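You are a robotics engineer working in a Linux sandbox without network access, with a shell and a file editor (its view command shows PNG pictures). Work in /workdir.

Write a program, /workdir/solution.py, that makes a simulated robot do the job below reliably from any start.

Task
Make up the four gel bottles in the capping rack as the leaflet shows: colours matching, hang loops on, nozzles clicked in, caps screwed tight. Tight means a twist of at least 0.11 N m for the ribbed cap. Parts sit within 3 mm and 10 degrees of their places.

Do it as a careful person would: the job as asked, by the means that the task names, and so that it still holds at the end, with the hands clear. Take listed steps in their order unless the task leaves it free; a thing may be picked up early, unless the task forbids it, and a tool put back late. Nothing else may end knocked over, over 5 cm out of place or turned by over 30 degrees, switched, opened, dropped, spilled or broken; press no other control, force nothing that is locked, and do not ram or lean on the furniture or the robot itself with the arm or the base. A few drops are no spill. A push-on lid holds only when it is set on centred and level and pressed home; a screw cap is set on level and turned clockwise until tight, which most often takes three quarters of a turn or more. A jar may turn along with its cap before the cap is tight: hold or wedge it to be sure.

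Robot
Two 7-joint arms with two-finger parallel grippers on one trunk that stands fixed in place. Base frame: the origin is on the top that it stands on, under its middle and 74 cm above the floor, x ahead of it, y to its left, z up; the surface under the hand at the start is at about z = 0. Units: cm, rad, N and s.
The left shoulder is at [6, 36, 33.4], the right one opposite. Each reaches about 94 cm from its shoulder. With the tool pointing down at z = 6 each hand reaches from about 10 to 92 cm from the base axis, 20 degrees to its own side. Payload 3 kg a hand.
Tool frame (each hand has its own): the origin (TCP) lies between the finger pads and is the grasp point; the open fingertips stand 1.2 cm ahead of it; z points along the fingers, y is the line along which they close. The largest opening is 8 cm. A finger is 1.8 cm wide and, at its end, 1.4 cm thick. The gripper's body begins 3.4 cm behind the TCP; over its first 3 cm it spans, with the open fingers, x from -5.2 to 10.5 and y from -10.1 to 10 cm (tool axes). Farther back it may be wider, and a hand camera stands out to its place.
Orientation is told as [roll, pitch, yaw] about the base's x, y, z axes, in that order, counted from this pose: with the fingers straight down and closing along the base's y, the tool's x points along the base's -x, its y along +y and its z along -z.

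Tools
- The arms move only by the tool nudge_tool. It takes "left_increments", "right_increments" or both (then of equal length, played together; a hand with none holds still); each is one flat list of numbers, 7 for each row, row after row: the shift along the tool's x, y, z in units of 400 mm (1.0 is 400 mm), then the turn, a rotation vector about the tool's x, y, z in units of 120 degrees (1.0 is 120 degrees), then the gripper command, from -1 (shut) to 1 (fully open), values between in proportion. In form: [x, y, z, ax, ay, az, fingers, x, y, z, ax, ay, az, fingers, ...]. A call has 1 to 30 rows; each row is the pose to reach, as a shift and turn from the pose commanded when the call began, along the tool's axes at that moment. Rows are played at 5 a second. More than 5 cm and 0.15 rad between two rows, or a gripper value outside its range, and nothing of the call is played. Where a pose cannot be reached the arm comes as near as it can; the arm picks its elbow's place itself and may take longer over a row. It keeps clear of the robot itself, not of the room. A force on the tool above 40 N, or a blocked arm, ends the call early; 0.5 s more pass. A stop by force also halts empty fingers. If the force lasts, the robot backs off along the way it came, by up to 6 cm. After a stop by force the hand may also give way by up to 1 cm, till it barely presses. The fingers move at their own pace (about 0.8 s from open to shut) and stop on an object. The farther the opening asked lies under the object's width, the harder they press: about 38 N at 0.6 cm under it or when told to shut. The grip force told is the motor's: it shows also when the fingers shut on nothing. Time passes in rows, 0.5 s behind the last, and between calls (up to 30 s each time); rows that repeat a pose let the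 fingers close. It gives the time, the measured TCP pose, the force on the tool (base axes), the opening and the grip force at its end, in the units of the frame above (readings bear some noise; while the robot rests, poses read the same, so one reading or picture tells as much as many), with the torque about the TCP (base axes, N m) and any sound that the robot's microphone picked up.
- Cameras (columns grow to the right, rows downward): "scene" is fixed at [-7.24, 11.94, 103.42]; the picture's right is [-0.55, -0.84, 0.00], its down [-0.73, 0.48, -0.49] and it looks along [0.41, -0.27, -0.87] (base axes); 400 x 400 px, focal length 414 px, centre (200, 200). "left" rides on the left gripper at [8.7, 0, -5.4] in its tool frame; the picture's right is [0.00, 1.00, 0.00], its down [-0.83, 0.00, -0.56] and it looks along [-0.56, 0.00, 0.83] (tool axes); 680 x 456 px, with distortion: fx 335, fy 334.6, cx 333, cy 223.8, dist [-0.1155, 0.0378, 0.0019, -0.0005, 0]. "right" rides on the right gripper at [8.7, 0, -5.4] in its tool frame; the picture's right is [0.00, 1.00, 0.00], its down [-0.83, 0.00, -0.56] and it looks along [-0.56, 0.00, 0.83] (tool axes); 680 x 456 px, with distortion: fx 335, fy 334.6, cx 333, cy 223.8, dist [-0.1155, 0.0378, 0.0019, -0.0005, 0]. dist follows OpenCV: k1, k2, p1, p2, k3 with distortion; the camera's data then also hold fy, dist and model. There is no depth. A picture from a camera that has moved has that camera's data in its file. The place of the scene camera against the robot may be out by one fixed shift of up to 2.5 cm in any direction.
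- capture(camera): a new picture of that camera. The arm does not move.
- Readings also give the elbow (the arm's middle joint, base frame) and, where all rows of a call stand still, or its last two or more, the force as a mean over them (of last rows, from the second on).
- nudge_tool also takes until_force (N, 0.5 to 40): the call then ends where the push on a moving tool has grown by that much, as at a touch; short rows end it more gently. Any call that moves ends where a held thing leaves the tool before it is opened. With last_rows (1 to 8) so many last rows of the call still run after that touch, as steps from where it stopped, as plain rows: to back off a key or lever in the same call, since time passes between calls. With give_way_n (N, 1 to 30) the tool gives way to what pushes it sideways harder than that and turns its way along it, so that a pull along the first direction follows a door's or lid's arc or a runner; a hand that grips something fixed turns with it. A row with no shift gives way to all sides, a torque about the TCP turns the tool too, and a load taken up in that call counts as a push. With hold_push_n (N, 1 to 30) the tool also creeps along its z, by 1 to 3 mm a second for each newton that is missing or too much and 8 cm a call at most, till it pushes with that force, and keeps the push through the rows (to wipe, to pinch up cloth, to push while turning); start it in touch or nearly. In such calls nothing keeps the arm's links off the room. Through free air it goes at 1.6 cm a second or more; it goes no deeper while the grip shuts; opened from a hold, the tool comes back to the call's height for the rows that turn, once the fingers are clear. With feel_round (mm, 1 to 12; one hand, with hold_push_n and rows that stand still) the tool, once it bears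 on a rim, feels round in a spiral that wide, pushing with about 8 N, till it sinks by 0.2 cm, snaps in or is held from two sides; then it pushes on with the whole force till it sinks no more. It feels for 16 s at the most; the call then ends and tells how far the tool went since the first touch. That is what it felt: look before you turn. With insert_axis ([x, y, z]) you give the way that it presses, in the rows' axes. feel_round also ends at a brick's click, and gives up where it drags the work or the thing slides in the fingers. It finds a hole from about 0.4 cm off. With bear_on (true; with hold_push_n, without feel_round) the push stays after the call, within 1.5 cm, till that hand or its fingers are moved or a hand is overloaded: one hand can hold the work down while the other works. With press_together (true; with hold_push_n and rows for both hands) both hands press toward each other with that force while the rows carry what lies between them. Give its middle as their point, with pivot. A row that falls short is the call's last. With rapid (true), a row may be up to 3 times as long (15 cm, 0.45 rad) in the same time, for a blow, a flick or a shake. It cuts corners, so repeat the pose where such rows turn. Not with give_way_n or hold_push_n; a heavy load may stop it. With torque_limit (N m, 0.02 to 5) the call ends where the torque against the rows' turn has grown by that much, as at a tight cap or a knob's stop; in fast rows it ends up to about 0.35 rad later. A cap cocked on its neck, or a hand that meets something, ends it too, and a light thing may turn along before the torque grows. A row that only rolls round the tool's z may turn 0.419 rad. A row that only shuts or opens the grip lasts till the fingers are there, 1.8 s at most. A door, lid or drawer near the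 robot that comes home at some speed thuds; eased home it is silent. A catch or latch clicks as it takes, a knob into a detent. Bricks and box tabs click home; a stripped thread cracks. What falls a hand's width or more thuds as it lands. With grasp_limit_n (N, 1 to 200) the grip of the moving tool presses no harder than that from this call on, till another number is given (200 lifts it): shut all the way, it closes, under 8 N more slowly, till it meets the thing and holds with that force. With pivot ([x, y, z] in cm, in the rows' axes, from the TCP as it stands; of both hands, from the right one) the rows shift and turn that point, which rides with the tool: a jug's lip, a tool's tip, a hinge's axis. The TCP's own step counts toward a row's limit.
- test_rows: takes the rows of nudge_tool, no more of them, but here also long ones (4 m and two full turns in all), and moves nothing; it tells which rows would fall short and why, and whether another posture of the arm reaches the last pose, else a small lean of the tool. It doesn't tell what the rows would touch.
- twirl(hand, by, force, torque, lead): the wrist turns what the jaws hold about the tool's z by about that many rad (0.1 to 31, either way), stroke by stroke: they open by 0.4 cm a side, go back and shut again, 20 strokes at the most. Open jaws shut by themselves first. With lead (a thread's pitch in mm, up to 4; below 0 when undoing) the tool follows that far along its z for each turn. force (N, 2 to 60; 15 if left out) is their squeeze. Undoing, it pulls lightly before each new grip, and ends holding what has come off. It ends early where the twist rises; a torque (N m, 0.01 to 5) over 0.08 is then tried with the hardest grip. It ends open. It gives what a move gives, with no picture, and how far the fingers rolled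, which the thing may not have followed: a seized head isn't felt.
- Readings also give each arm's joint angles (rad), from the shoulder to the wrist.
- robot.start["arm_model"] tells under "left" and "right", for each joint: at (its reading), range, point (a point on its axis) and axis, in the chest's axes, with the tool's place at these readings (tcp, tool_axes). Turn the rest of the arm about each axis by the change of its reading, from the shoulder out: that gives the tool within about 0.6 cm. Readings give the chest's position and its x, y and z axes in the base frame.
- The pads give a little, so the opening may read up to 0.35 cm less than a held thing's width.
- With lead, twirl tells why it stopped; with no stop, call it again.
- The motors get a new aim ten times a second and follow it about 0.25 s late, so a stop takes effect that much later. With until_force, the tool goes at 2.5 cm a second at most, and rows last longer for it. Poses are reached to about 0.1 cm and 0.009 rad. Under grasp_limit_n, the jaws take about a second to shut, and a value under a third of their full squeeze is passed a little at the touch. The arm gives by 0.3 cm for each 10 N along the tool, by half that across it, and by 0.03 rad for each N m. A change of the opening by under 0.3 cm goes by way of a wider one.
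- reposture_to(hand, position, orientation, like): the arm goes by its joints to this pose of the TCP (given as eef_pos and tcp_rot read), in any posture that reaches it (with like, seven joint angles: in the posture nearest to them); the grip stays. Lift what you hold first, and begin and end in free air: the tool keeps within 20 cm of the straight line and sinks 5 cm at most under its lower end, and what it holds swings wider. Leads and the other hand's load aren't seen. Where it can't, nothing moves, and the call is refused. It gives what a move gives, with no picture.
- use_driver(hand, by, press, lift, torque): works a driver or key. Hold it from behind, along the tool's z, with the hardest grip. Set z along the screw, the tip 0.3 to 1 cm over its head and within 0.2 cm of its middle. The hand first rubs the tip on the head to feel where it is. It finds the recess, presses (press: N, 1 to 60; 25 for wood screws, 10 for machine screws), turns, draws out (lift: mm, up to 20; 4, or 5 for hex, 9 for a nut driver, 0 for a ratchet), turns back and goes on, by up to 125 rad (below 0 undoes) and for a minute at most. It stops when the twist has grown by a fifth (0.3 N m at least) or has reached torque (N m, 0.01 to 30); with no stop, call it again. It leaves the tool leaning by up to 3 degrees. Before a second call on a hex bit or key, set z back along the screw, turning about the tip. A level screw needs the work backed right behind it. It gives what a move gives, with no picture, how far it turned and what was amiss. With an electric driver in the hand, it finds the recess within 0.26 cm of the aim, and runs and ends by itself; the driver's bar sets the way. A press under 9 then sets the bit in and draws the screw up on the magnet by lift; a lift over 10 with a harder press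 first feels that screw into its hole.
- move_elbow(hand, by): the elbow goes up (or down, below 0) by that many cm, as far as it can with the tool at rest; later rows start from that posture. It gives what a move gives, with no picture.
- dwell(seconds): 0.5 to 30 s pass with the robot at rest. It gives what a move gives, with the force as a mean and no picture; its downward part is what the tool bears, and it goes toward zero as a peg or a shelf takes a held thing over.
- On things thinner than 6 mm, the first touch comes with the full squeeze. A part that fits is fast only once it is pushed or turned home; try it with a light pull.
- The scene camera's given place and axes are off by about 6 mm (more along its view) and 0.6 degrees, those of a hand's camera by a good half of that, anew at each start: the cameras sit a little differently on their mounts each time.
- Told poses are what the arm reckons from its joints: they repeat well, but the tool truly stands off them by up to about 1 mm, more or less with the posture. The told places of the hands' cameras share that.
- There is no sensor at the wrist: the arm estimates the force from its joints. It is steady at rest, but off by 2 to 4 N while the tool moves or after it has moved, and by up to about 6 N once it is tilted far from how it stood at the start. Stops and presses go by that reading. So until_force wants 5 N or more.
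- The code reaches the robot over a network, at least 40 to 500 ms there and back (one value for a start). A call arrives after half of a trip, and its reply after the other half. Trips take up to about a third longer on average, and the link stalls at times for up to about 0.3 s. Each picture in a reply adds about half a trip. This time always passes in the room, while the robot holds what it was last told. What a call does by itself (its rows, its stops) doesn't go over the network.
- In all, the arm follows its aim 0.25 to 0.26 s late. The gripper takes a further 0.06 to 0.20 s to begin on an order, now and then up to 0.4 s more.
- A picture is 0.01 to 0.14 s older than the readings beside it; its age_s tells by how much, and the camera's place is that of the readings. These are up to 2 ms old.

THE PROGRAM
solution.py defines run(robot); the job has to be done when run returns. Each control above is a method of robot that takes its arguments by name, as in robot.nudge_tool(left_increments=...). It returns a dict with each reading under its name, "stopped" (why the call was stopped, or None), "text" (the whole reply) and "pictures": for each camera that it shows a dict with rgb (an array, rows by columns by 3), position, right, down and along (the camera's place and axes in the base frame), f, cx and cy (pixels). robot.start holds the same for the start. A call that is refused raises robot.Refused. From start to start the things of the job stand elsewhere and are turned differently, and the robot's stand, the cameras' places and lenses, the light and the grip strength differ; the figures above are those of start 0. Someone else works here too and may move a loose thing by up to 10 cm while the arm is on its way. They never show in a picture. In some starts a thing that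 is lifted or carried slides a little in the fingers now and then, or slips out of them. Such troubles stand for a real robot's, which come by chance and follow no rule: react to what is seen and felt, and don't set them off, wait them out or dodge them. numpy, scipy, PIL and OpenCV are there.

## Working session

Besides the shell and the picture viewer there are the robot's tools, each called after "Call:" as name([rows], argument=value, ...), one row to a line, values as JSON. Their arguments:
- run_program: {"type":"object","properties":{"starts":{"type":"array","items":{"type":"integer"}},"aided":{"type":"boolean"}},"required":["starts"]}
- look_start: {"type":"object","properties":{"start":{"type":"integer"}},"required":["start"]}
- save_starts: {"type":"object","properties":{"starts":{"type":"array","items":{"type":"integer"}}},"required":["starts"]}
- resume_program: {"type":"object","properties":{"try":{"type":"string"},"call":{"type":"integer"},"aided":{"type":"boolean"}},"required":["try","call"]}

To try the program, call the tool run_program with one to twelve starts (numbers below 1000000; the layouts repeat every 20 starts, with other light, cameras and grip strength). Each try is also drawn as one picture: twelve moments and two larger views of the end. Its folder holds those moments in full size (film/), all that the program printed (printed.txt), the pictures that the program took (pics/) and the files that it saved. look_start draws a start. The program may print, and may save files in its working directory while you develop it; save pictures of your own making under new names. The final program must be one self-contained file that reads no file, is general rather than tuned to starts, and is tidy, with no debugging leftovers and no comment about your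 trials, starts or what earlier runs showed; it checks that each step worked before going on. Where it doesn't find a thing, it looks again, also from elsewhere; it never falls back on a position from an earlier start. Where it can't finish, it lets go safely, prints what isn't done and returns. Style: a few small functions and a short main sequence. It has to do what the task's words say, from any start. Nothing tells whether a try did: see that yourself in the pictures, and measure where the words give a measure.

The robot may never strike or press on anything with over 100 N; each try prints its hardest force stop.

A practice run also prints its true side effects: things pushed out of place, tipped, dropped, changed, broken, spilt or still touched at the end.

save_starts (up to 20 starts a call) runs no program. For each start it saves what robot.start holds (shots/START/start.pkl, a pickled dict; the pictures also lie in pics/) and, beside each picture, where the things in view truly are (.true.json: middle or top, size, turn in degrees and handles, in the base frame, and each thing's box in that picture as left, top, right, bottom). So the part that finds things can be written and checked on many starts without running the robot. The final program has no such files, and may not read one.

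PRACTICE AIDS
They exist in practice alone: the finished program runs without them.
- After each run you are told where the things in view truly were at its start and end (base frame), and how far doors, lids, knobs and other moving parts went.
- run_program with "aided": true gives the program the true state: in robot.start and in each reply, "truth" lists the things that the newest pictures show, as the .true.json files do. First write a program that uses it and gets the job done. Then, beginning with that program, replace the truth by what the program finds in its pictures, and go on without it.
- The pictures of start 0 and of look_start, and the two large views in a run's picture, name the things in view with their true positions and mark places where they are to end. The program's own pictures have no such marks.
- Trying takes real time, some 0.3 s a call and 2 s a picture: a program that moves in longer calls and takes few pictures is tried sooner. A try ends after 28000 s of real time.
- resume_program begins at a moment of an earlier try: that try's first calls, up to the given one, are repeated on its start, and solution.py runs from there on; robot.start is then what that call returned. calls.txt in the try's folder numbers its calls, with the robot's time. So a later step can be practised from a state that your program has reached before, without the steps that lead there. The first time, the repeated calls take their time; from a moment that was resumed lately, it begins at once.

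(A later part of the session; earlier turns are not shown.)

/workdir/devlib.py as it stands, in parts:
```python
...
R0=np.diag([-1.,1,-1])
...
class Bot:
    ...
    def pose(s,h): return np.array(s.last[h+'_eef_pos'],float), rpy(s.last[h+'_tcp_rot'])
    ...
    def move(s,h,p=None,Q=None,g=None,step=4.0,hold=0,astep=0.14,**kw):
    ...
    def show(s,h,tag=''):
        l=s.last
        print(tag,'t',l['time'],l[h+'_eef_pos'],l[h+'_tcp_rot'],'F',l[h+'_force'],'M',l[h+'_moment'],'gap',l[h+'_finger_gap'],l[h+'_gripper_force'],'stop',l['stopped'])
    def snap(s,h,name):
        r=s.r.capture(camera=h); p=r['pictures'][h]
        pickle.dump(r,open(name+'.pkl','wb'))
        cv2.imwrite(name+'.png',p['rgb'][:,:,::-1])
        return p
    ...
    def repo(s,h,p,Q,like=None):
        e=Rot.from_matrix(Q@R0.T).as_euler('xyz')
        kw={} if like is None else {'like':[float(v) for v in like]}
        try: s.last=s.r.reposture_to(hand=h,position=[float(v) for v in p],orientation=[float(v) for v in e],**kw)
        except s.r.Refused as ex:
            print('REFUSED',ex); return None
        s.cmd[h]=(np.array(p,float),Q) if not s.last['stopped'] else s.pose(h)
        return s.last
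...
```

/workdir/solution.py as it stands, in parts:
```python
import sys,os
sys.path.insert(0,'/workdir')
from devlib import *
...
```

```bash
cd /workdir; cat > tmp/metro.py <<'EOF'
import sys; sys.path.insert(0,'/workdir')
from devlib import *
from scipy.optimize import least_squares
from scipy.ndimage import map_coordinates, gaussian_filter1d
class View:
    def __init__(s,pic,m=np.zeros(7)):
        s.pic=pic; s.img=pic['rgb'].astype(np.float32); s.R0=Rot.from_matrix(np.array([pic['right'],pic['down'],pic['along']]).T).as_matrix(); s.t0=np.array(pic['position']); s.set(m)
    def set(s,m):
        s.R=s.R0@cv2.Rodrigues(np.array(m[3:6],float))[0]; s.t=s.t0+s.R0@m[:3]; s.fs=1+m[6]
    def proj(s,P):
        c=(np.asarray(P)-s.t)@s.R; x=c[...,0]/c[...,2]; y=c[...,1]/c[...,2]; k1,k2,p1,p2,_=s.pic['dist']
        r=x*x+y*y; k=1+k1*r+k2*r*r
        return np.stack([s.pic['cx']+s.fs*s.pic['f']*(x*k+2*p1*x*y+p2*(r+2*x*x)),s.pic['cy']+s.fs*s.pic['fy']*(y*k+p1*(r+2*y*y)+2*p2*x*y)],-1)
    def sample(s,uv):
        return cv2.remap(s.img,uv[...,0].astype(np.float32),uv[...,1].astype(np.float32),cv2.INTER_CUBIC,borderMode=cv2.BORDER_REPLICATE)
def rrect(cx,cy,hx,hy,z,r,step=.35):
    P=[];T=[]
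    for sg in (1,-1):
        for y in np.linspace(-hy+r,hy-r,max(2,int(2*(hy-r)/step))): P.append([cx+sg*hx,cy+y,z]);T.append([0,1,0])
        for x in np.linspace(-hx+r,hx-r,max(2,int(2*(hx-r)/step))): P.append([cx+x,cy+sg*hy,z]);T.append([1,0,0])
    return np.array(P,float),np.array(T,float)
G0=np.array([3.5,13.5,0.0,6.4,-.1,1.42,1.92,-2.5,.5,1.35])
def rack(g,pose):
    def rr(cx,cy,hx,hy,r,nx,ny):
        u=np.linspace(-1,1,ny)*(hy-r); v=np.linspace(-1,1,nx)*(hx-r)
        P=np.vstack([np.c_[np.full(ny,cx+s*hx),cy+u] for s in (1,-1)]+[np.c_[cx+v,np.full(nx,cy+s*hy)] for s in (1,-1)])
        T=np.vstack([np.tile([0,1.],(2*ny,1)),np.tile([1.,0],(2*nx,1))]); return P,T
    L=[rr(0,0,g[0],g[1],.4,12,40)]
    for k in range(4):
        y=(k-1.5)*g[3]
        L.append(rr(g[4],y,g[5],g[6],.8,4,6)); L.append(rr(g[7],y,g[8],g[9],.25,3,6))
    P=np.vstack([l[0] for l in L]);T=np.vstack([l[1] for l in L])
    c,s=np.cos(pose[2]),np.sin(pose[2]); M=np.array([[c,-s],[s,c]])
    return np.c_[P@M.T+pose[:2],np.full(len(P),3.2+pose[3])],np.c_[T@M.T,np.zeros(len(P))]
def edges(v,P,T,L):
    uv=v.proj(P); t=v.proj(P+.01*T)-uv; t/=np.linalg.norm(t,axis=1)[:,None]; n=np.c_[-t[:,1],t[:,0]]
    s=np.arange(-L-2,L+2.01,.5)
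    prof=sum(v.sample(uv[:,None]+s[None,:,None]*n[:,None]+k*t[:,None]) for k in (-1.5,0,1.5))/3
    prof=(prof/255)**2.2*255
    g=np.linalg.norm(gaussian_filter1d(prof,1.6,axis=1,order=1),axis=2)
    w=g*np.exp(-.5*(s/L)**2); w[:,:2]=0; w[:,-2:]=0
    i=w.argmax(1); a=np.arange(len(P))
    for _ in range(2):
        i=np.clip(i+np.argmax(np.stack([g[a,i-1],g[a,i],g[a,i+1]]),0)-1,1,len(s)-2)
    d=s[i]+.25*np.clip((g[a,i+1]-g[a,i-1])/(2*g[a,i]-g[a,i+1]-g[a,i-1]+1e-9),-2,2)
    ok=(uv[:,0]>6)&(uv[:,0]<674)&(uv[:,1]>6)&(uv[:,1]<450)&(g[a,i]>1.0)&~((uv[:,1]>295)&(np.abs(uv[:,0]-335)>100))
    return uv+d[:,None]*n,n,ok
def load(d,n,h): return pickle.load(open(f'/workdir/runs/{d}/{n}.pkl','rb'))['pictures'][h]
if __name__=='__main__':
  for h,names in (('right',[f'R{i}' for i in range(9)]),('left',[f'L{i}' for i in range(6)])):
    V=[View(load('007_start0',n,h)) for n in names]
    x=np.r_[np.zeros(7),30.4,-6.6,0,0,G0]
    for L in (12,8,5,3,2,2):
        for v in V: v.set(x[:7])
        P,T=rack(x[11:],x[7:11]); E=[edges(v,P,T,L) for v in V]
        def res(x,split=False):
            P,_=rack(x[11:],x[7:11]); out=[]
            for v,(e,n,ok) in zip(V,E):
                v.set(x[:7]); out.append(((v.proj(P)-e)*n).sum(1)[ok])
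            if split: return out
            return np.concatenate(out+[(x[11:]-G0)*(30 if L>5 else 1),[x[6]*(1e4 if L>5 else 10)]])
        x=least_squares(res,x,loss='cauchy',f_scale=max(.5,L/4)).x
    print(h,'mount',x[:7].round(4),'pose',x[7:11].round(3),'geom',x[11:].round(3))
    print([(round(float(np.median(abs(r))),2),len(r)) for r in res(x,True)])
    # per-view offsets
    for v,(e,n,ok),nm in zip(V,E,names):
        f=lambda p:((v.proj(rack(x[11:],x[7:11]+p)[0])-e)*n).sum(1)[ok]
        r=least_squares(f,np.zeros(4),loss='cauchy',f_scale=.5); print(nm,r.x.round(3),np.median(abs(r.fun)).round(2))
    np.save(f'tmp/mount_{h}.npy',x)
EOF
python3 tmp/metro.py
```

```text
right mount [-0.0232  0.2661 -0.3978 -0.0029 -0.0073 -0.0045 -0.    ] pose [ 3.0433e+01 -6.6250e+00  2.0000e-03 -4.9000e-02] geom [ 3.365 13.422 -0.     6.581  0.     1.432  1.932 -2.399  0.966  1.403]
[(0.1, 249), (0.34, 232), (0.19, 255), (0.19, 249), (0.2, 252), (0.12, 248), (0.15, 245), (0.13, 216), (0.15, 216)]
R0 [-0.012 -0.016  0.     0.023] 0.07
R1 [ 0.024 -0.025 -0.001  0.007] 0.1
R2 [-0.014  0.001 -0.001 -0.014] 0.18
R3 [-0.003 -0.002 -0.001 -0.016] 0.17
R4 [-0.017  0.     0.001  0.002] 0.09
R5 [0.002 0.008 0.001 0.013] 0.1
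R6 [-0.004  0.011  0.     0.015] 0.1
R7 [-0.003 -0.007  0.    -0.002] 0.13
R8 [-0.007  0.01  -0.001  0.004] 0.08
left mount [ 0.2021  0.1246 -0.1916  0.0011 -0.0028 -0.0012 -0.0009] pose [ 3.0351e+01 -6.4840e+00 -1.0000e-02  5.5000e-02] geom [ 3.3570e+00  1.3389e+01 -0.0000e+00  6.5600e+00 -2.0000e-03  1.4260e+00
  1.9260e+00 -2.3920e+00  9.6500e-01  1.4010e+00]
[(0.17, 255), (0.3, 237), (0.25, 255), (0.56, 253), (0.11, 250), (0.17, 251)]
L0 [-0.019 -0.069 -0.001  0.029] 0.1
L1 [-0.021 -0.024 -0.    -0.016] 0.13
L2 [-0.003  0.008  0.003 -0.014] 0.17
L3 [0.046 0.001 0.001 0.04 ] 0.13
L4 [-0.001  0.017  0.    -0.021] 0.08
L5 [-0.005  0.011 -0.001  0.01 ] 0.12
```

```bash
cd /workdir; sed -i 's/^G0=.*/G0=np.array([3.37,13.45,0.0,6.6,0,1.43,1.93,-2.35,.52,1.4])/; s/for L in (12,8,5,3,2,2):/for L in (9,6,4,3,2,2):/' tmp/metro.py; python3 tmp/metro.py | grep -A1 mount
cat > tmp/parts.py <<'EOF'
import sys; sys.path.insert(0,'/workdir/tmp')
from metro import *
def rectify(v,c,z,half=2.5,ppc=90,yaw=0):
    a=np.linspace(-half,half,int(2*half*ppc)); X,Y=np.meshgrid(a,a,indexing='ij')
    cs,sn=np.cos(yaw),np.sin(yaw)
    P=np.stack([c[0]-X*cs+Y*sn,c[1]-Y*cs-X*sn,np.full_like(X,z)],-1)
    return grid(v.sample(v.proj(P)),ppc)
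def side(v,c,z0,z1,half=2.5,ppc=90,yaw=0):
    a=np.linspace(-half,half,int(2*half*ppc)); zz=np.linspace(z1,z0,int((z1-z0)*ppc)); Z,Y=np.meshgrid(zz,a,indexing='ij')
    cs,sn=np.cos(yaw),np.sin(yaw)
    P=np.stack([c[0]+Y*sn,c[1]-Y*cs,Z],-1)
    return grid(v.sample(v.proj(P)),ppc)
def grid(im,ppc):
    im=np.clip(im[:,:,::-1]*1.6,0,255).astype(np.uint8).copy()
    for k in range(0,max(im.shape),ppc//2):
        im[k:k+1,::4]=(0,0,255); im[::4,k:k+1]=(0,0,255)
    return im
def V(n,h,d='007_start0'): return View(load(d,n,h),np.load(f'/workdir/tmp/mount_{h}.npy')[:7])
if __name__=='__main__':
    A=[rectify(V('Rl1','right'),(37,-34.1),1.8),rectify(V('Rl2','right'),(37,-34.1),1.8),rectify(V('Rc0','right'),(47.2,-3.2),3.5),rectify(V('Lb2','left'),(40.9,8.4),7.4,yaw=.54)]
    B=[rectify(V('Rn2','right'),(40.8,-12),2.0),side(V('noz2','right','004_start0'),(40.8,-12),-1,4),rectify(V('R5','right'),(30.4,-3.3),3.2),rectify(V('Lb2','left'),(40.9,8.4),5.7,yaw=.54)]
    cv2.imwrite('tmp/a.png',np.vstack([np.hstack(A),np.hstack(B)]))
EOF
python3 tmp/parts.py
```

```text
right mount [-2.650e-02  2.597e-01 -4.260e-01 -3.200e-03 -7.100e-03 -4.500e-03
  1.000e-04] pose [ 3.043e+01 -6.624e+00  2.000e-03 -4.400e-02] geom [ 3.369 13.436  0.     6.589  0.     1.434  1.935 -2.211  0.777  1.41 ]
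--
left mount [ 0.202   0.1247 -0.1919  0.0011 -0.0028 -0.0011 -0.0009] pose [ 3.035e+01 -6.484e+00 -1.000e-02  5.500e-02] geom [ 3.3570e+00  1.3389e+01 -0.0000e+00  6.5600e+00 -2.0000e-03  1.4260e+00
  1.9260e+00 -2.3930e+00  9.6500e-01  1.4000e+00]
```

View /workdir/tmp/a.png

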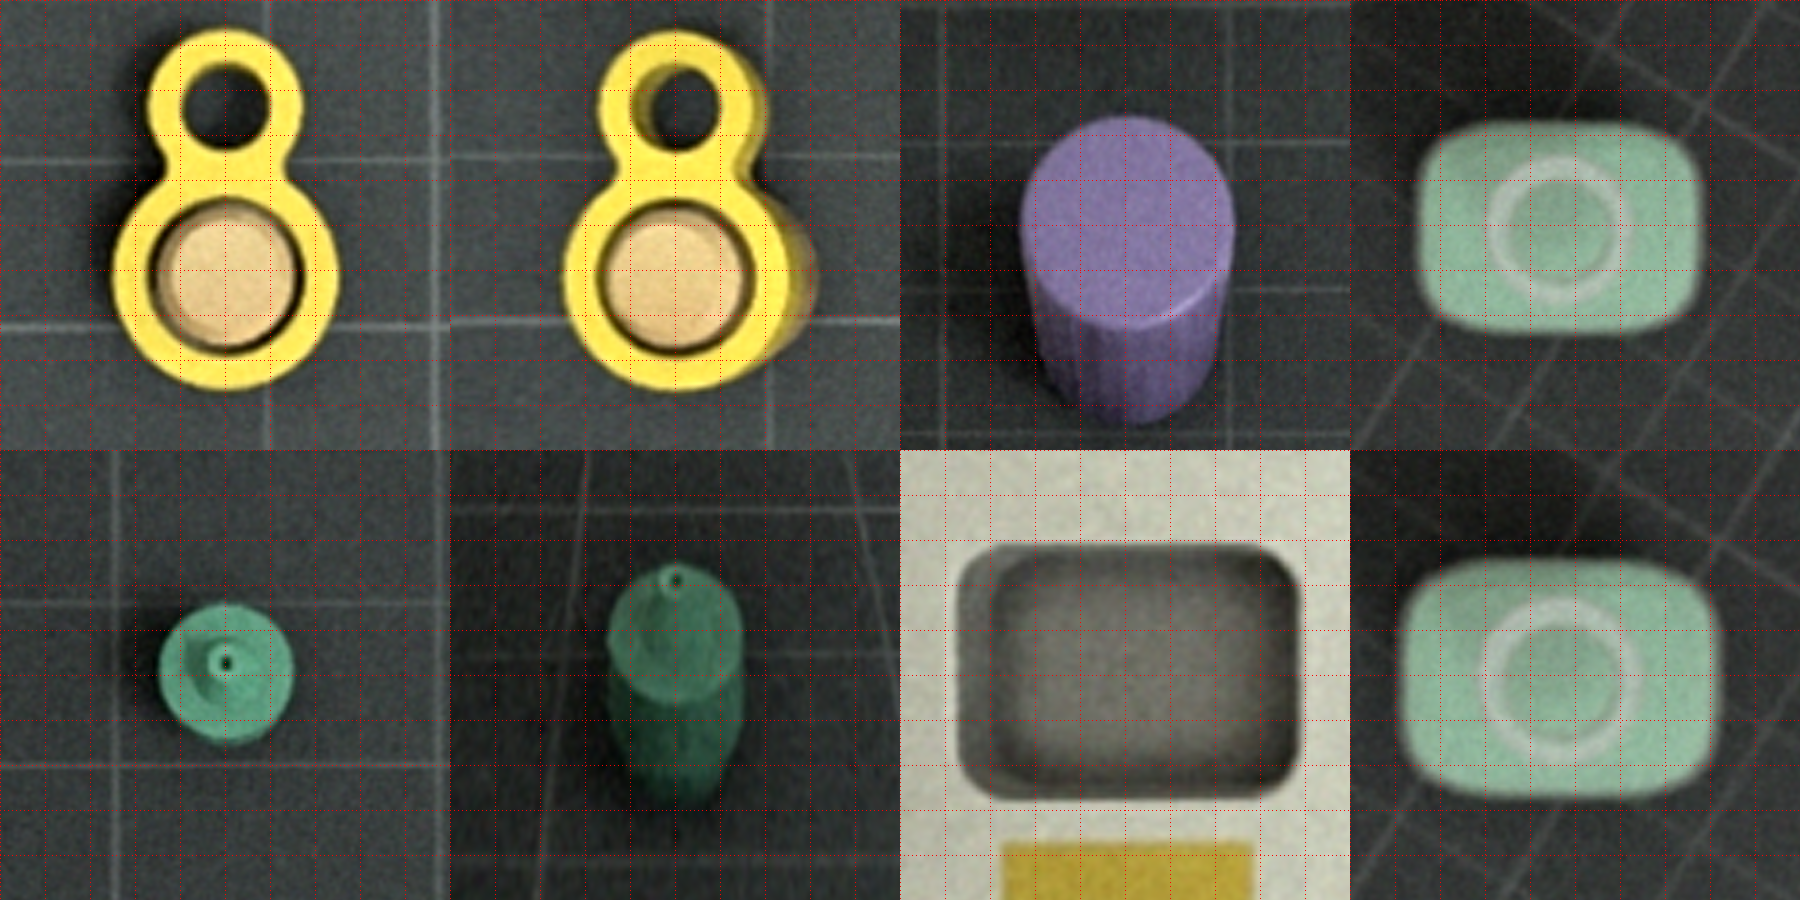

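```bash
cd /workdir; sed -i 's/^G0=.*/G0=np.array([3.37,13.45,0.0,6.6,0,1.43,1.93,-2.42,.57,1.4])/; s/for L in (9,6,4,3,2,2):/for L in (9,6,4,3,2,2):/; s/(30 if L>5 else 1)/(3000 if L>3 else 1)/' tmp/metro.py; python3 tmp/metro.py | grep -A2 mount;  sed -i 's/\*\*2.2\*255/**1.0*255/' tmp/metro.py; python3 tmp/metro.py | grep -A2 mount
cat > tmp/fit.py <<'EOF'
import sys; sys.path.insert(0,'/workdir/tmp')
from metro import *
def ring(r,z,x=0,n=48):
    a=np.arange(n)*2*np.pi/n; return np.c_[x+r*np.cos(a),r*np.sin(a),np.full(n,z)]
def oblong(a,b,z,n=48,e=3.6):
    t=np.arange(n)*2*np.pi/n+.01; c,s=np.cos(t),np.sin(t); k=(abs(c)**e+abs(s)**e)**(-1/e)
    return np.c_[a*c*k,b*s*k,np.full(n,z)]
S=np.vstack
SH={'bottle':[S([oblong(1.7,1.2,0),oblong(1.8,1.3,.2),oblong(1.8,1.3,4.7),oblong(1.6,1.1,5.1)]),S([ring(.8,5.1),ring(.8,6.8)])],
 'loop':[S([ring(1.24,0),ring(1.24,.4)]),S([ring(.85,0,1.92),ring(.85,.4,1.92)])],
 'nozzle':[S([ring(.5,0),ring(.57,.2),ring(.57,.7)]),S([ring(.75,.7),ring(.75,1.4)]),S([ring(.35,1.4),ring(.18,2)])],
 'cap':[S([ring(1.18,0),ring(1.18,2.85),ring(1.12,2.9)])]}
def outline(v,shape,R,t,step=2.5):
    hulls=[];out=[]
    for X in shape:
        uv=v.proj(X@R.T+t).astype(np.float32); i=cv2.convexHull(uv,returnPoints=False).ravel(); hulls.append(uv[i])
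        j=np.roll(i,-1); d=uv[j]-uv[i]; l=np.linalg.norm(d,axis=1)+1e-9; cum=np.r_[0,np.cumsum(l)]
        s=np.arange(0,cum[-1],step); k=np.searchsorted(cum,s,'right')-1; f=((s-cum[k])/l[k])[:,None]
        out.append((X[i[k]]*(1-f)+X[j[k]]*f,np.c_[d[k,1],-d[k,0]]/l[k,None]))
    P=[];N=[]
    for a,(X,n) in enumerate(out):
        uv=v.proj(X@R.T+t); keep=np.array([all(cv2.pointPolygonTest(h,tuple(map(float,p)),True)<-.5 for b,h in enumerate(hulls) if b!=a) for p in uv])
        P.append(X[keep]);N.append(n[keep])
    return S(P),S(N)
def seek(v,uv,n,L):
    t=np.c_[n[:,1],-n[:,0]]; s=np.arange(-L-2,L+2.01,.5)
    prof=sum(v.sample(uv[:,None]+s[None,:,None]*n[:,None]+k*t[:,None]) for k in (-1.2,0,1.2))/3
    g=np.linalg.norm(gaussian_filter1d(prof,1.8,axis=1,order=1),axis=2)
    w=g*np.exp(-.5*(s/L)**2); w[:,:2]=0; w[:,-2:]=0
    i=w.argmax(1); a=np.arange(len(uv))
    for _ in range(2): i=np.clip(i+np.argmax(np.stack([g[a,i-1],g[a,i],g[a,i+1]]),0)-1,1,len(s)-2)
    d=s[i]+.25*np.clip((g[a,i+1]-g[a,i-1])/(2*g[a,i]-g[a,i+1]-g[a,i-1]+1e-9),-2,2)
    return uv+d[:,None]*n,g[a,i]
def Rz(a): return Rot.from_euler('z',a).as_matrix()
def fit(views,shape,pose,x,Ls=(10,6,4,2.5,2.5)):
    x=np.array(x,float)
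    for L in Ls:
        E=[]
        for v in views:
            R,t=pose(x); X,n=outline(v,shape,R,t); e,g=seek(v,v.proj(X@R.T+t),n,L); E.append((X,n,e,np.minimum(g/4,1)))
        def res(x):
            R,t=pose(x); return np.concatenate([((v.proj(X@R.T+t)-e)*n).sum(1)*w for v,(X,n,e,w) in zip(views,E)])
        r=least_squares(res,x,loss='cauchy',f_scale=max(.6,L/4)); x=r.x
    return x,np.median(abs(r.fun))
def draw(v,shape,R,t,z=5,half=45):
    X,n=outline(v,shape,R,t); uv=v.proj(X@R.T+t); c=(uv.min(0)+uv.max(0))/2
    M=np.array([[-z,0,z*(half+c[0])],[0,-z,z*(half+c[1])]])
    im=cv2.warpAffine(np.clip(v.img[:,:,::-1]*1.5,0,255).astype(np.uint8),M,(int(2*half*z),)*2,flags=cv2.INTER_CUBIC)
    for p in uv@M[:,:2].T+M[:,2]: cv2.circle(im,(int(round(p[0])),int(round(p[1]))),1,(0,0,255),-1)
    return im
if __name__=='__main__':
    from parts import V
    ims=[]
    for kind,h,names,x0,z,zoom in (('nozzle','right',['Rn0','Rn2',('noz2','004_start0')],[40.8,-12,0],.6,6),('cap','right',['Rc0','Rc1'],[47.2,-3.2,0],.6,3),('loop','right',['Rl0','Rl1','Rl2'],[36.4,-34.1,0],1.4,3),('bottle','left',['Lb0','Lb2','Lb3','Lb4',('bot1','004_start0'),('bot3','004_start0')],[40.9,8.4,-1.03],.6,2.5)):
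        for n in names:
            v=V(n,h) if isinstance(n,str) else V(n[0],h,n[1])
            pose=lambda x:(Rz(x[2] if kind in('loop','bottle') else 0),np.array([x[0],x[1],z]))
            x,q=fit([v],SH[kind],pose,x0); print(kind,n,x.round(3),q.round(2))
            ims.append(draw(v,SH[kind],*pose(x),zoom,180/zoom))
    ims+= [ims[0]*0]*(-len(ims)%5)
    cv2.imwrite('tmp/a.png',S([np.hstack(ims[i:i+5]) for i in range(0,len(ims),5)]))
EOF
python3 tmp/fit.py
```

```text
right mount [-3.160e-02  2.567e-01 -4.326e-01 -3.300e-03 -6.900e-03 -4.600e-03
 -1.000e-04] pose [ 3.0429e+01 -6.6230e+00  2.0000e-03 -4.2000e-02] geom [ 3.37  13.441  0.     6.593  0.     1.435  1.936 -2.426  0.563  1.411]
[(0.11, 256), (0.35, 242), (0.22, 256), (0.22, 256), (0.19, 256), (0.14, 256), (0.18, 256), (0.13, 228), (0.14, 228)]
--
left mount [ 0.1927  0.1259 -0.2089  0.001  -0.0024 -0.0013  0.0011] pose [ 3.0349e+01 -6.4820e+00 -1.0000e-02  6.8000e-02] geom [ 3.3520e+00  1.3362e+01 -0.0000e+00  6.5480e+00 -2.0000e-03  1.4240e+00
  1.9220e+00 -2.4090e+00  5.5800e-01  1.4020e+00]
[(0.2, 256), (0.32, 241), (0.25, 256), (0.45, 256), (0.14, 256), (0.18, 256)]
right mount [-0.0301  0.2602 -0.4753 -0.0032 -0.007  -0.0044  0.0005] pose [ 3.0434e+01 -6.6210e+00  2.0000e-03 -3.6000e-02] geom [ 3.3930e+00  1.3479e+01 -0.0000e+00  6.6010e+00 -4.0000e-03  1.4230e+00
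  1.9240e+00 -2.4360e+00  5.5600e-01  1.4040e+00]
[(0.09, 256), (0.31, 242), (0.18, 256), (0.18, 256), (0.17, 256), (0.16, 256), (0.14, 256), (0.14, 228), (0.16, 228)]
--
left mount [ 0.1928  0.124  -0.2311  0.0009 -0.0024 -0.0017  0.0021] pose [ 3.0356e+01 -6.4760e+00 -9.0000e-03  7.7000e-02] geom [ 3.3810e+00  1.3393e+01  0.0000e+00  6.5460e+00 -9.0000e-03  1.3980e+00
  1.9000e+00 -2.4180e+00  5.4300e-01  1.3880e+00]
[(0.21, 256), (0.29, 241), (0.21, 256), (0.44, 256), (0.14, 256), (0.17, 256)]
nozzle Rn0 [ 40.825 -12.015   0.   ] 0.11
nozzle Rn2 [ 40.849 -12.018   0.   ] 0.18
nozzle ('noz2', '004_start0') [ 40.774 -12.012   0.   ] 0.15
cap Rc0 [47.255 -3.236  0.   ] 0.29
cap Rc1 [47.285 -3.24   0.   ] 0.56
loop Rl0 [ 3.6464e+01 -3.4155e+01 -1.0000e-03] 0.52
loop Rl1 [ 3.6409e+01 -3.4111e+01  2.0000e-03] 0.15
loop Rl2 [ 3.6391e+01 -3.4084e+01 -1.3000e-02] 0.29
bottle Lb0 [40.807  8.475 -1.034] 0.74
bottle Lb2 [40.753  8.505 -1.035] 0.37
bottle Lb3 [40.84   8.487 -1.002] 0.83
bottle Lb4 [40.849  8.389 -1.029] 1.17
bottle ('bot1', '004_start0') [40.817  8.539 -1.049] 0.93
bottle ('bot3', '004_start0') [40.885  8.44  -1.056] 0.64
```

View /workdir/tmp/a.png

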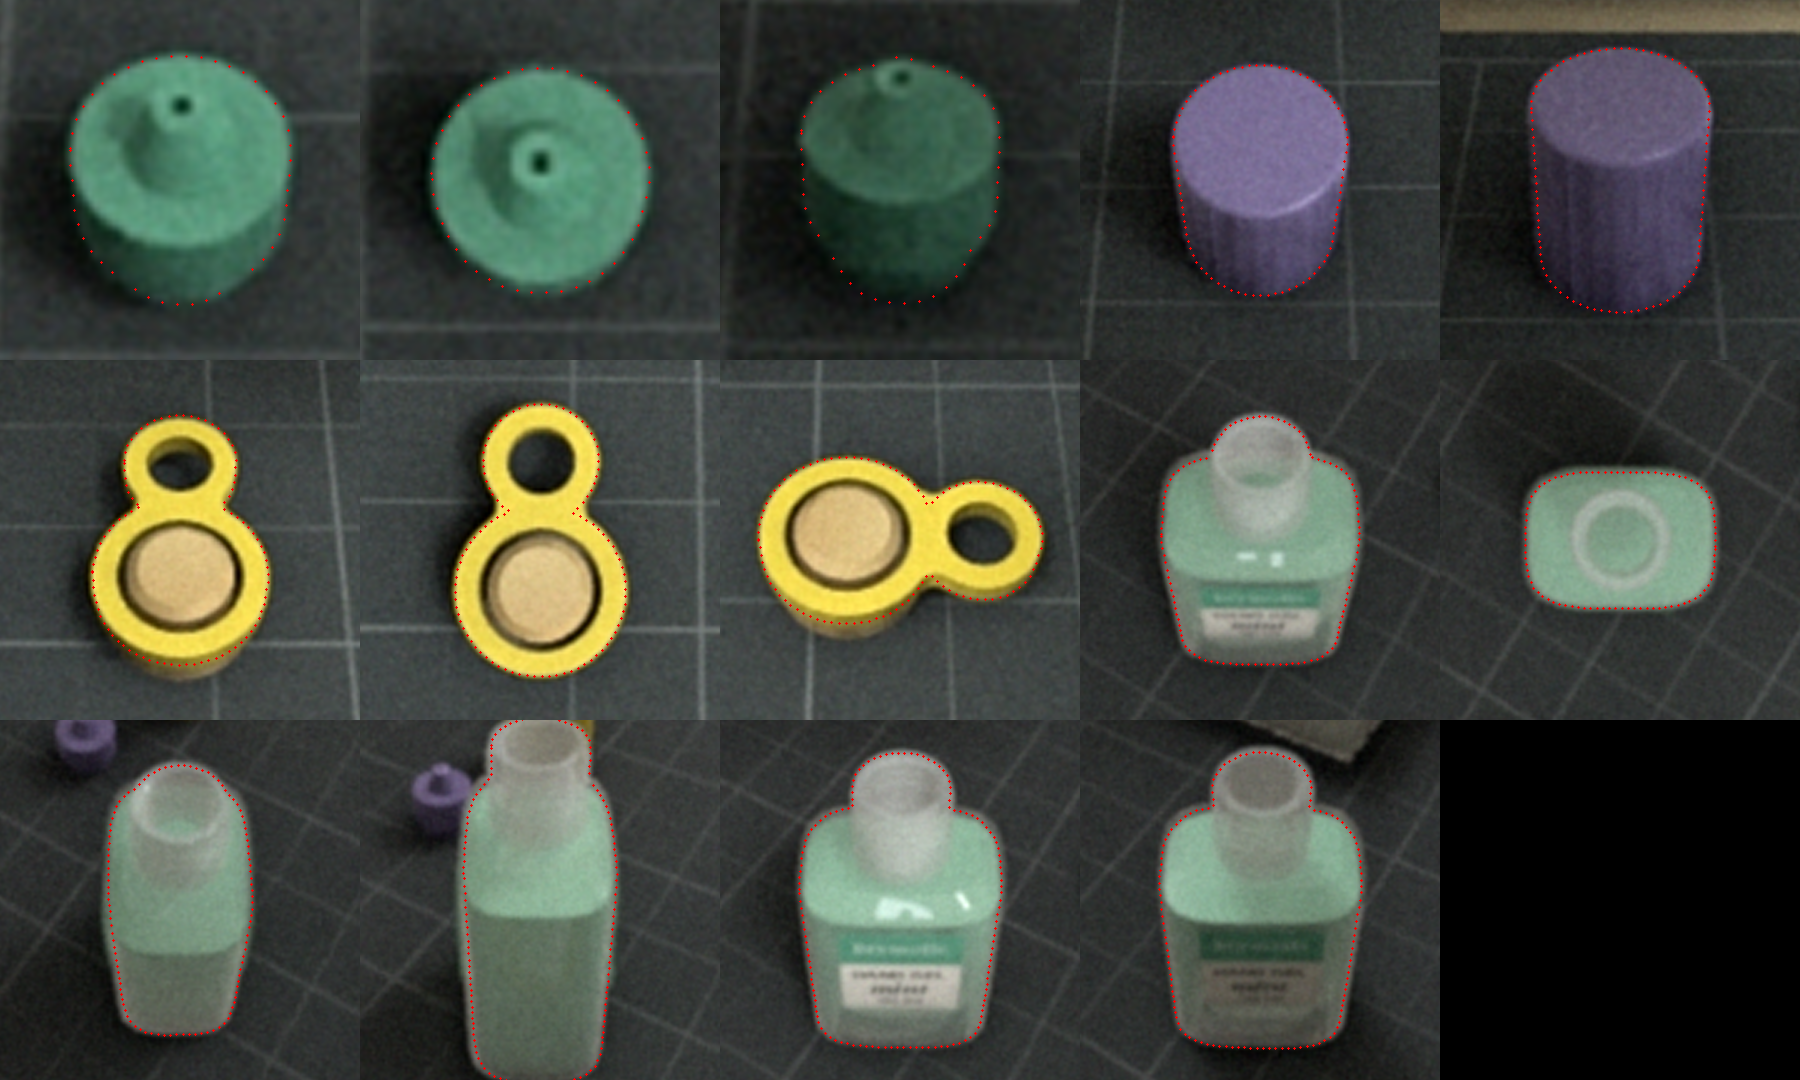

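```bash
cd /workdir; cat > tmp/exp.py <<'EOF'
import sys; sys.path.insert(0,'/workdir'); sys.path.insert(0,'/workdir/tmp')
from fit import *
SH['bottle']=[S([oblong(1.72,1.22,0),oblong(1.84,1.34,.2),oblong(1.84,1.34,4.7),oblong(1.6,1.1,5.1)]),S([ring(.8,5.1),ring(.8,6.8)])]
class E(Bot):
    def __init__(s,robot):
        super().__init__(robot); st=pickle.load(open('/workdir/shots/0/start.pkl','rb')); s.K={h:Kin(st,h) for h in ('left','right')}
        s.m={h:np.load(f'/workdir/tmp/mount_{h}.npy')[:7] for h in s.K}
        for h in s.K: s.g[h]=-1 if s.last[h+'_gripper_force']>3 else s.last[h+'_finger_gap']/4-1
    def go(b,h,p,yaw,pitch=0):
        p=np.array(p,float); sg=1 if h=='left' else -1; Q=ori(yaw,pitch)
        az=np.arctan2(p[1]-36*sg,p[0]-6)
        q=b.K[h].ik(p,Q,np.array([-sg*az,0,0,2.4,0,.8,sg*(yaw-az)]),0)
        return b.repo(h,p,Q,q)
    def see(b,h,name): return View(b.snap(h,name),b.m[h])
    def err(b,h,p,Q):
        pp,QQ=b.pose(h); return np.array(p)-pp,Rot.from_matrix(Q@QQ.T).as_rotvec()
    def fine(b,h,p,Q=None,n=3,**kw):
        Q=b.cmd[h][1] if Q is None else Q
        b.move(h,p,Q,**kw)
        for i in range(n+1):
            e,w=b.err(h,p,Q); print('   fine',e.round(2),w.round(3))
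            if i==n or (np.linalg.norm(e[:2])<.025 and abs(e[2])<.05): break
            b.move(h,b.cmd[h][0]+e,Rot.from_rotvec(w).as_matrix()@b.cmd[h][1])
    def say(b,h,tag):
        b.show(h,tag)
        t=[l for l in b.last['text'].split('\n') if not l.startswith(('left_','right_','chest','time'))and 'joints allow' not in l]
        if t: print('    TEXT',t)
def gap(w): return w/4-1
EOF
cat > solution.py <<'EOF'
import sys; sys.path.insert(0,'/workdir/tmp')
from exp import *
def run(robot):
    b=E(robot); h='right'
    b.go('left',[35,34,55],0)
    yaw=np.radians(7)
    b.go(h,[20,22.3,16],yaw); b.js(h)
    v=b.see(h,'b0')
    x,q=fit([v],SH['bottle'],lambda x:(Rz(x[2]),np.array([x[0],x[1],.6])),[20,22.3,yaw]); print(x,q)
    b.fine(h,[x[0],x[1],5.4],ori(x[2]),g=gap(4.2)); b.see(h,'b1')
    b.move(h,g=-1,hold=1,grasp_limit_n=20); b.say(h,'grip')
    b.move(h,[x[0],x[1],16]); b.say(h,'lift'); b.see(h,'b2')
    P=np.array([30.434,-6.621+3.3])
    b.go(h,[*P,16],np.pi/2); b.js(h)
    b.fine(h,[*P,8.6]); b.see(h,'b3'); b.say(h,'above')
    b.move(h,b.cmd[h][0]-[0,0,3.6],step=.3,until_force=6); b.say(h,'down'); b.see(h,'b4')
    b.move(h,g=gap(4),hold=2); b.say(h,'open')
    b.move(h,[*P,14]); b.see(h,'b5')
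    b.go(h,[*P,14],0); b.see(h,'b6')
    # loop
    b.go(h,[36.4,-34.1,10],0); v=b.see(h,'l0')
    x,q=fit([v],SH['loop'],lambda x:(Rz(x[2]),np.array([x[0],x[1],1.4])),[36.4,-34.1,0]); print(x,q)
    b.fine(h,[x[0],x[1],2.45],ori(0),g=gap(3.4)); b.see(h,'l1')
    b.move(h,g=-1,hold=1,grasp_limit_n=15); b.say(h,'grip')
    b.move(h,[x[0],x[1],14]); b.say(h,'lift'); b.see(h,'l2')
    b.go(h,[*P,14],0); b.see(h,'l3')
    b.fine(h,[*P,9.6]); b.see(h,'l4'); b.say(h,'above')
    b.move(h,b.cmd[h][0]-[0,0,3.6],step=.3,until_force=6); b.say(h,'down'); b.see(h,'l5')
    b.move(h,g=gap(3.4),hold=2); b.say(h,'open')
    b.move(h,[*P,14]); b.see(h,'l6')
EOF
```

```text
(no output)
```

Call:
run_program(starts=[0], aided=true)

```text
start 0: the program ran to its end; ended at 46 s after 43 calls; force stops 0; side effects: none; picture: runs/008_start0/film.png
truly, at the start (base frame, cm): open mint bottle middle [40.9, 8.4, 4.0], turned -59.0 degrees; hang loop middle [30.7, -34.1, 1.6], turned 0.0 degrees; open lemon bottle middle [20.0, 22.3, 4.0], turned 7.0 degrees; hang loop middle [37.2, -34.1, 1.6], turned 0.0 degrees; open rose bottle middle [36.4, 30.1, 4.0], turned 171.0 degrees; hang loop middle [36.2, -27.1, 1.6], turned 0.0 degrees; open lavender bottle middle [38.3, 25.1, 4.0], turned 96.0 degrees; hang loop middle [29.7, -27.1, 1.6], turned 0.0 degrees; dropper nozzle middle [40.8, -12.0, 1.6], turned -146.0 degrees; ribbed cap middle [21.3, -29.1, 2.1], turned 98.0 degrees; dropper nozzle middle [46.1, 19.4, 1.6], turned -102.0 degrees; ribbed cap middle [44.8, 1.2, 2.1], turned -178.0 degrees; dropper nozzle middle [19.2, -17.3, 1.6], turned -85.0 degrees; ribbed cap middle [26.9, -40.0, 2.1], turned 45.0 degrees; dropper nozzle middle [45.8, 4.8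, 1.6], turned 60.0 degrees; ribbed cap middle [47.2, -3.2, 2.1], turned 69.0 degrees
truly, at the end (base frame, cm): open mint bottle middle [40.9, 8.4, 4.0], turned -59.0 degrees; open lemon bottle middle [30.4, -3.3, 4.8], turned 89.0 degrees; hang loop middle [31.1, -3.3, 6.8], turned 0.0 degrees; open rose bottle middle [36.4, 30.1, 4.0], turned 171.0 degrees; hang loop middle [36.2, -27.1, 1.6], turned 0.0 degrees; open lavender bottle middle [38.3, 25.1, 4.0], turned 96.0 degrees; hang loop middle [29.7, -27.1, 1.6], turned 0.0 degrees; dropper nozzle middle [40.8, -12.0, 1.6], turned -146.0 degrees; ribbed cap middle [21.3, -29.1, 2.1], turned 98.0 degrees; dropper nozzle middle [46.1, 19.4, 1.6], turned -102.0 degrees; ribbed cap middle [44.8, 1.2, 2.1], turned -178.0 degrees; dropper nozzle middle [19.2, -17.3, 1.6], turned -85.0 degrees; ribbed cap middle [26.9, -40.0, 2.1], turned 45.0 degrees; dropper nozzle middle [45.8, 4.8, 1.6], turned 60.0 degrees; ribbed cap middle [47.2, -3.2, 2.1], turned 69.0 degrees; capping rack middle [30.4, -6.6, 1.9], turned -90.0 degrees
.006, 0.0, 0.126] F [1.4, -0.2, -2.0] M [0.05, 0.26, 0.13] gap 2.62 18.1 stop None
 t 13.3 [30.42, -3.33, 16.01] [0.002, 0.0, 1.569] q [0.963, -0.089, -0.035, 2.698, -0.003, 0.534, -0.637] elb [9.31, -31.7, 65.61] None
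   fine [ 0.   -0.   -0.05] [-0.    -0.002  0.004]
   fine [0.   0.01 0.08] [ 0.    -0.002 -0.007]
   fine [ 0.01  0.01 -0.05] [-0.    -0.002  0.004]
   fine [ 0.01  0.01 -0.03] [-0.    -0.002  0.004]
above t 16.7 [30.42, -3.33, 8.63] [0.002, 0.0, 1.567] F [-0.4, -1.1, -0.3] M [0.09, 0.06, 0.09] gap 2.62 18.4 stop None
down t 19.4 [30.44, -3.29, 6.16] [-0.005, 0.0, 1.569] F [0.6, -0.9, 0.8] M [0.11, 0.16, 0.11] gap 2.62 18.6 stop stopped in row 10 (right hand): the force on the tool changed by as much as was asked; the commanded pose now lies on the row's line, as far along as the tool got
    TEXT ["stopped in row 10 (right hand): the force on the tool changed by as much as was asked; the commanded pose now lies on the row's line, as far along as the tool got"]
open t 21.0 [30.44, -3.29, 6.16] [-0.005, 0.0, 1.569] F [0.2, -0.7, 0.2] M [0.06, 0.05, 0.17] gap 4.03 0.0 stop None
[ 3.64499769e+01 -3.41349604e+01 -1.60595905e-04] 0.42628068827601334
   fine [ 0.04 -0.02  0.01] [0.002 0.    0.   ]
   fine [-0.05  0.04  0.02] [0.002 0.    0.   ]
   fine [ 0.05 -0.01 -0.07] [0.002 0.    0.   ]
   fine [-0.05  0.03  0.03] [-0.005  0.005 -0.   ]
grip t 33.4 [36.51, -34.17, 2.4] [0.009, 0.002, 0.0] F [0.4, 0.1, -0.7] M [-0.06, 0.16, 0.12] gap 2.35 16.2 stop None
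lift t 34.6 [36.38, -34.01, 13.98] [0.009, 0.0, 0.0] F [1.8, -1.3, -1.3] M [0.11, 0.34, 0.0] gap 2.35 15.5 stop None
   fine [ 0.01 -0.04  0.  ] [ 0.    -0.002  0.   ]
   fine [-0.06  0.02 -0.05] [ 0.    -0.004  0.   ]
   fine [ 0.03 -0.02  0.1 ] [ 0.005  0.003 -0.002]
   fine [ 0.01 -0.01 -0.03] [-0.007  0.001 -0.   ]
above t 40.7 [30.42, -3.31, 9.63] [0.007, -0.001, 0.0] F [0.4, -0.1, 0.4] M [0.07, 0.24, -0.02] gap 2.35 16.5 stop None
down t 43.0 [30.4, -3.38, 7.84] [0.007, -0.001, 0.002] F [0.7, 0.1, 2.5] M [-0.01, 0.15, 0.1] gap 2.35 16.2 stop stopped in row 8 (right hand): the force on the tool changed by as much as was asked; the commanded pose now lies on the row's line, as far along as the tool got
    TEXT ["stopped in row 8 (right hand): the force on the tool changed by as much as was asked; the commanded pose now lies on the row's line, as far along as the tool got"]
open t 44.7 [30.4, -3.38, 7.84] [0.007, -0.001, 0.002] F [0.6, -1.1, 1.9] M [0.1, 0.11, 0.11] gap 3.45 0.1 stop None
```

```bash
cd /workdir; head -9 runs/008_start0/printed.txt | cut -c1-170; cat > tmp/mont.py <<'EOF'
import sys,cv2,numpy as np,glob
d=glob.glob(f'/workdir/runs/{sys.argv[1]}*')[0]+'/'; names=sys.argv[2].split(','); 
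box=[int(v) for v in sys.argv[3].split(',')] if len(sys.argv)>3 else [220,470,40,330]
z=float(sys.argv[4]) if len(sys.argv)>4 else 1.5; nc=int(sys.argv[5]) if len(sys.argv)>5 else 4
ims=[]
for n in names:
    im=cv2.resize(cv2.convertScaleAbs(cv2.imread(d+n+'.png')[::-1,::-1][box[2]:box[3],box[0]:box[1]],alpha=1.4),None,fx=z,fy=z,interpolation=cv2.INTER_CUBIC)
    cv2.putText(im,n,(5,20),0,.6,(0,255,255),2); ims.append(im)
ims+=[ims[0]*0]*(-len(ims)%nc)
cv2.imwrite('/workdir/tmp/a.png',np.vstack([np.hstack(ims[i:i+nc]) for i in range(0,len(ims),nc)]))
EOF
python3 tmp/mont.py 008 b1,b2,b3,b4,b5,b6,l1,l2,l3,l4,l5,l6 220,470,50,330 1.5
```

```text
 t 5.3 [20.01, 22.37, 15.97] [-0.005, -0.002, 0.122] q [1.326, 0.382, 0.009, 2.025, -0.009, 0.74, 1.22] elb [10.6, -17.11, 59.69] None
[20.04152458 22.2577009   0.12745941] 0.26158489856111383
   fine [-0.01 -0.01  0.02] [0.004 0.    0.005]
grip t 8.7 [20.05, 22.25, 5.37] [-0.004, 0.0, 0.126] F [-0.5, -0.3, 1.3] M [0.01, 0.08, 0.03] gap 2.62 18.5 stop None
lift t 9.9 [20.03, 22.18, 15.97] [-0.006, 0.0, 0.126] F [1.4, -0.2, -2.0] M [0.05, 0.26, 0.13] gap 2.62 18.1 stop None
 t 13.3 [30.42, -3.33, 16.01] [0.002, 0.0, 1.569] q [0.963, -0.089, -0.035, 2.698, -0.003, 0.534, -0.637] elb [9.31, -31.7, 65.61] None
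   fine [ 0.   -0.   -0.05] [-0.    -0.002  0.004]
   fine [0.   0.01 0.08] [ 0.    -0.002 -0.007]
   fine [ 0.01  0.01 -0.05] [-0.    -0.002  0.004]
```

View /workdir/tmp/a.png

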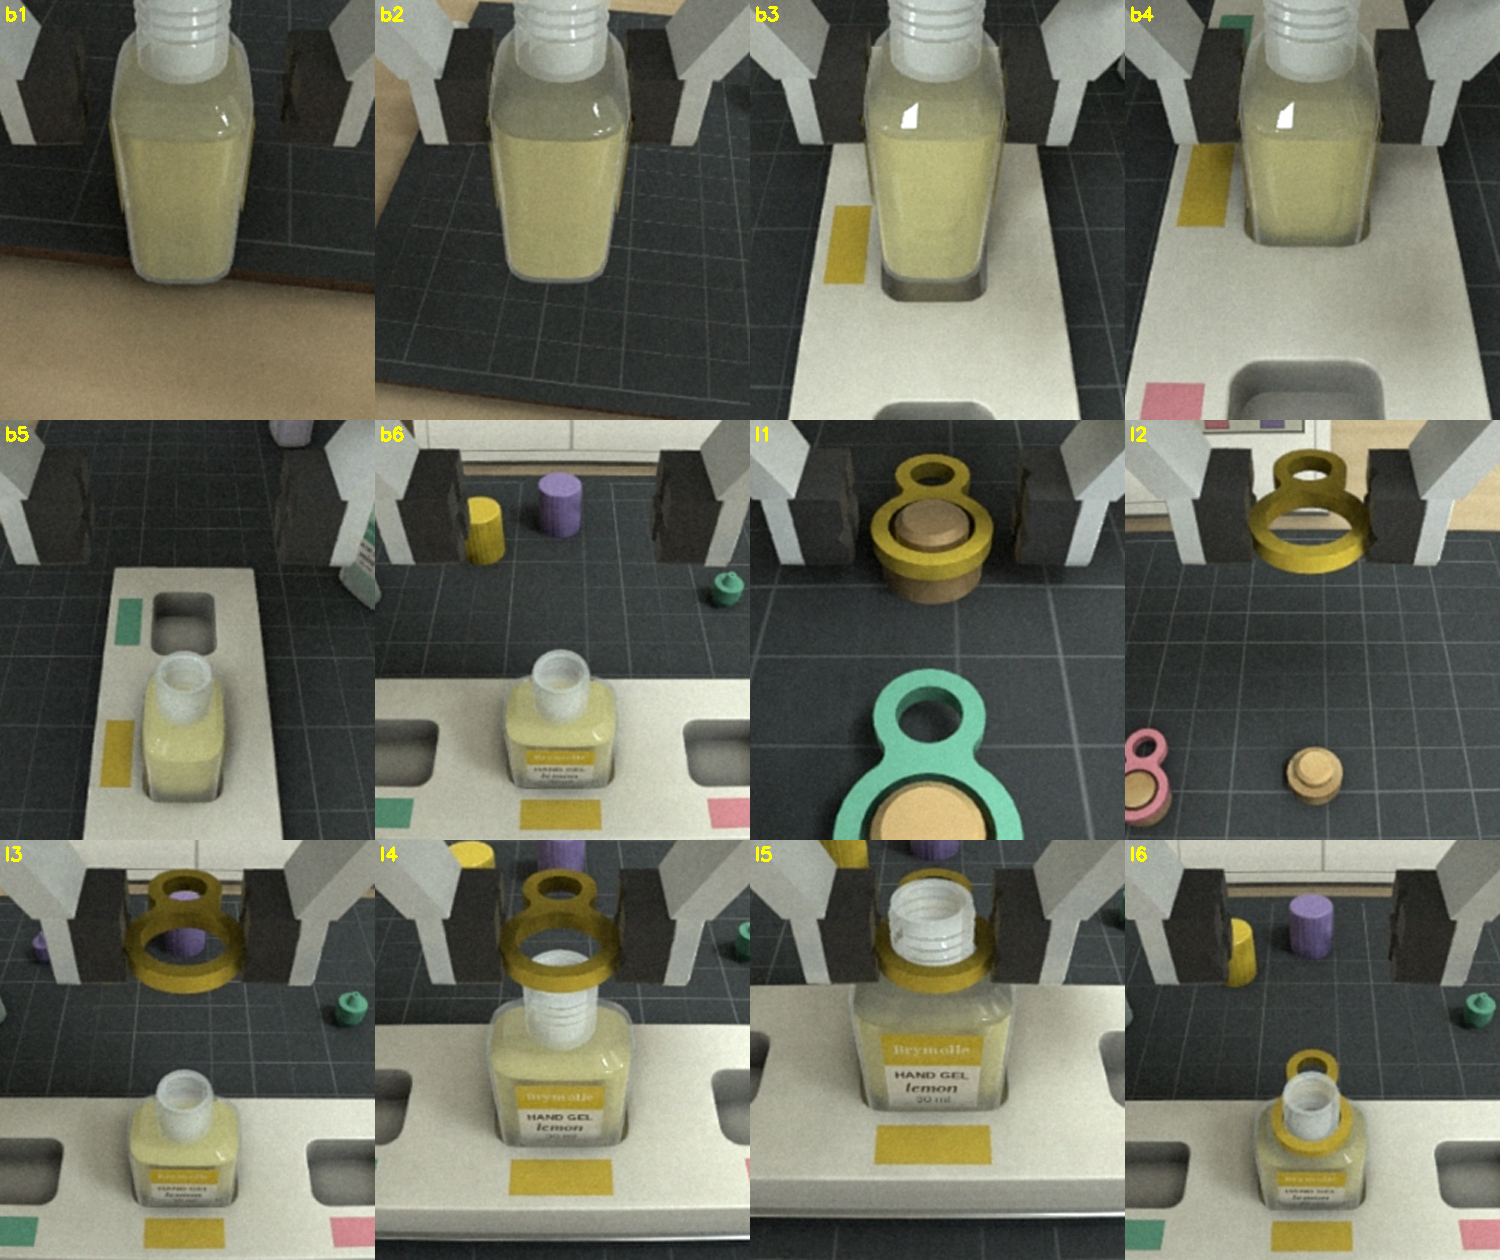

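```bash
cd /workdir; tail -3 runs/008_start0/calls.txt; cat > solution.py <<'EOF'
import sys; sys.path.insert(0,'/workdir/tmp')
from exp import *
def run(robot):
    b=E(robot); h='right'
    P=np.array([30.434,-6.621+3.3])
    b.move(h,[*P,16])
    yaw=np.radians(30)
    b.go(h,[46.1,19.4,14],yaw); b.move(h,[46.1,19.4,10]); v=b.see(h,'n0')
    x,q=fit([v],SH['nozzle'],lambda x:(np.eye(3),np.array([x[0],x[1],.6])),[46.1,19.4]); print(x,q)
    b.fine(h,[x[0],x[1],2.6],g=gap(2.6),n=1); b.see(h,'n1')
    b.move(h,g=-1,hold=1,grasp_limit_n=30); b.say(h,'grip')
    b.move(h,[x[0],x[1],15]); b.say(h,'lift'); b.see(h,'n2')
    b.go(h,[*P,15],0); b.see(h,'n3')
    b.fine(h,[*P,10.7],n=2); b.see(h,'n4'); b.say(h,'above')
    b.move(h,b.cmd[h][0]-[0,0,1.6],step=.15,until_force=6); b.say(h,'down'); b.see(h,'n5')
    for i in range(5):
        b.move(h,b.cmd[h][0]-[0,0,.15],step=.15,hold=2); b.say(h,'push'); print(b.cmd[h][0])
    b.see(h,'n6')
    b.move(h,b.cmd[h][0]+[0,0,.7],step=.15,hold=2); b.say(h,'relax')
    b.move(h,g=gap(2.6),hold=2); b.say(h,'open')
    b.move(h,[*P,14]); b.see(h,'n7')
    yaw=np.radians(90+28)
    b.go(h,[44.8,1.2,15],yaw);b.move(h,[44.8,1.2,11]); v=b.see(h,'c0')
    x,q=fit([v],SH['cap'],lambda x:(np.eye(3),np.array([x[0],x[1],.6])),[44.8,1.2]); print(x,q)
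    b.fine(h,[x[0],x[1],3.1],g=gap(3.3),n=1); b.see(h,'c1')
    b.move(h,g=-1,hold=1,grasp_limit_n=30); b.say(h,'grip')
    b.move(h,[x[0],x[1],16]); b.say(h,'lift'); b.see(h,'c2')
    b.go(h,[*P,16],np.pi); b.see(h,'c3')
    b.fine(h,[*P,12.3],n=2); b.see(h,'c4'); b.say(h,'above')
    b.move(h,b.cmd[h][0]-[0,0,3],step=.2,until_force=6); b.say(h,'down'); b.see(h,'c5')
EOF
```

```text
41 44.7 s nudge_tool
42 45.7 s nudge_tool
43 45.8 s capture
```

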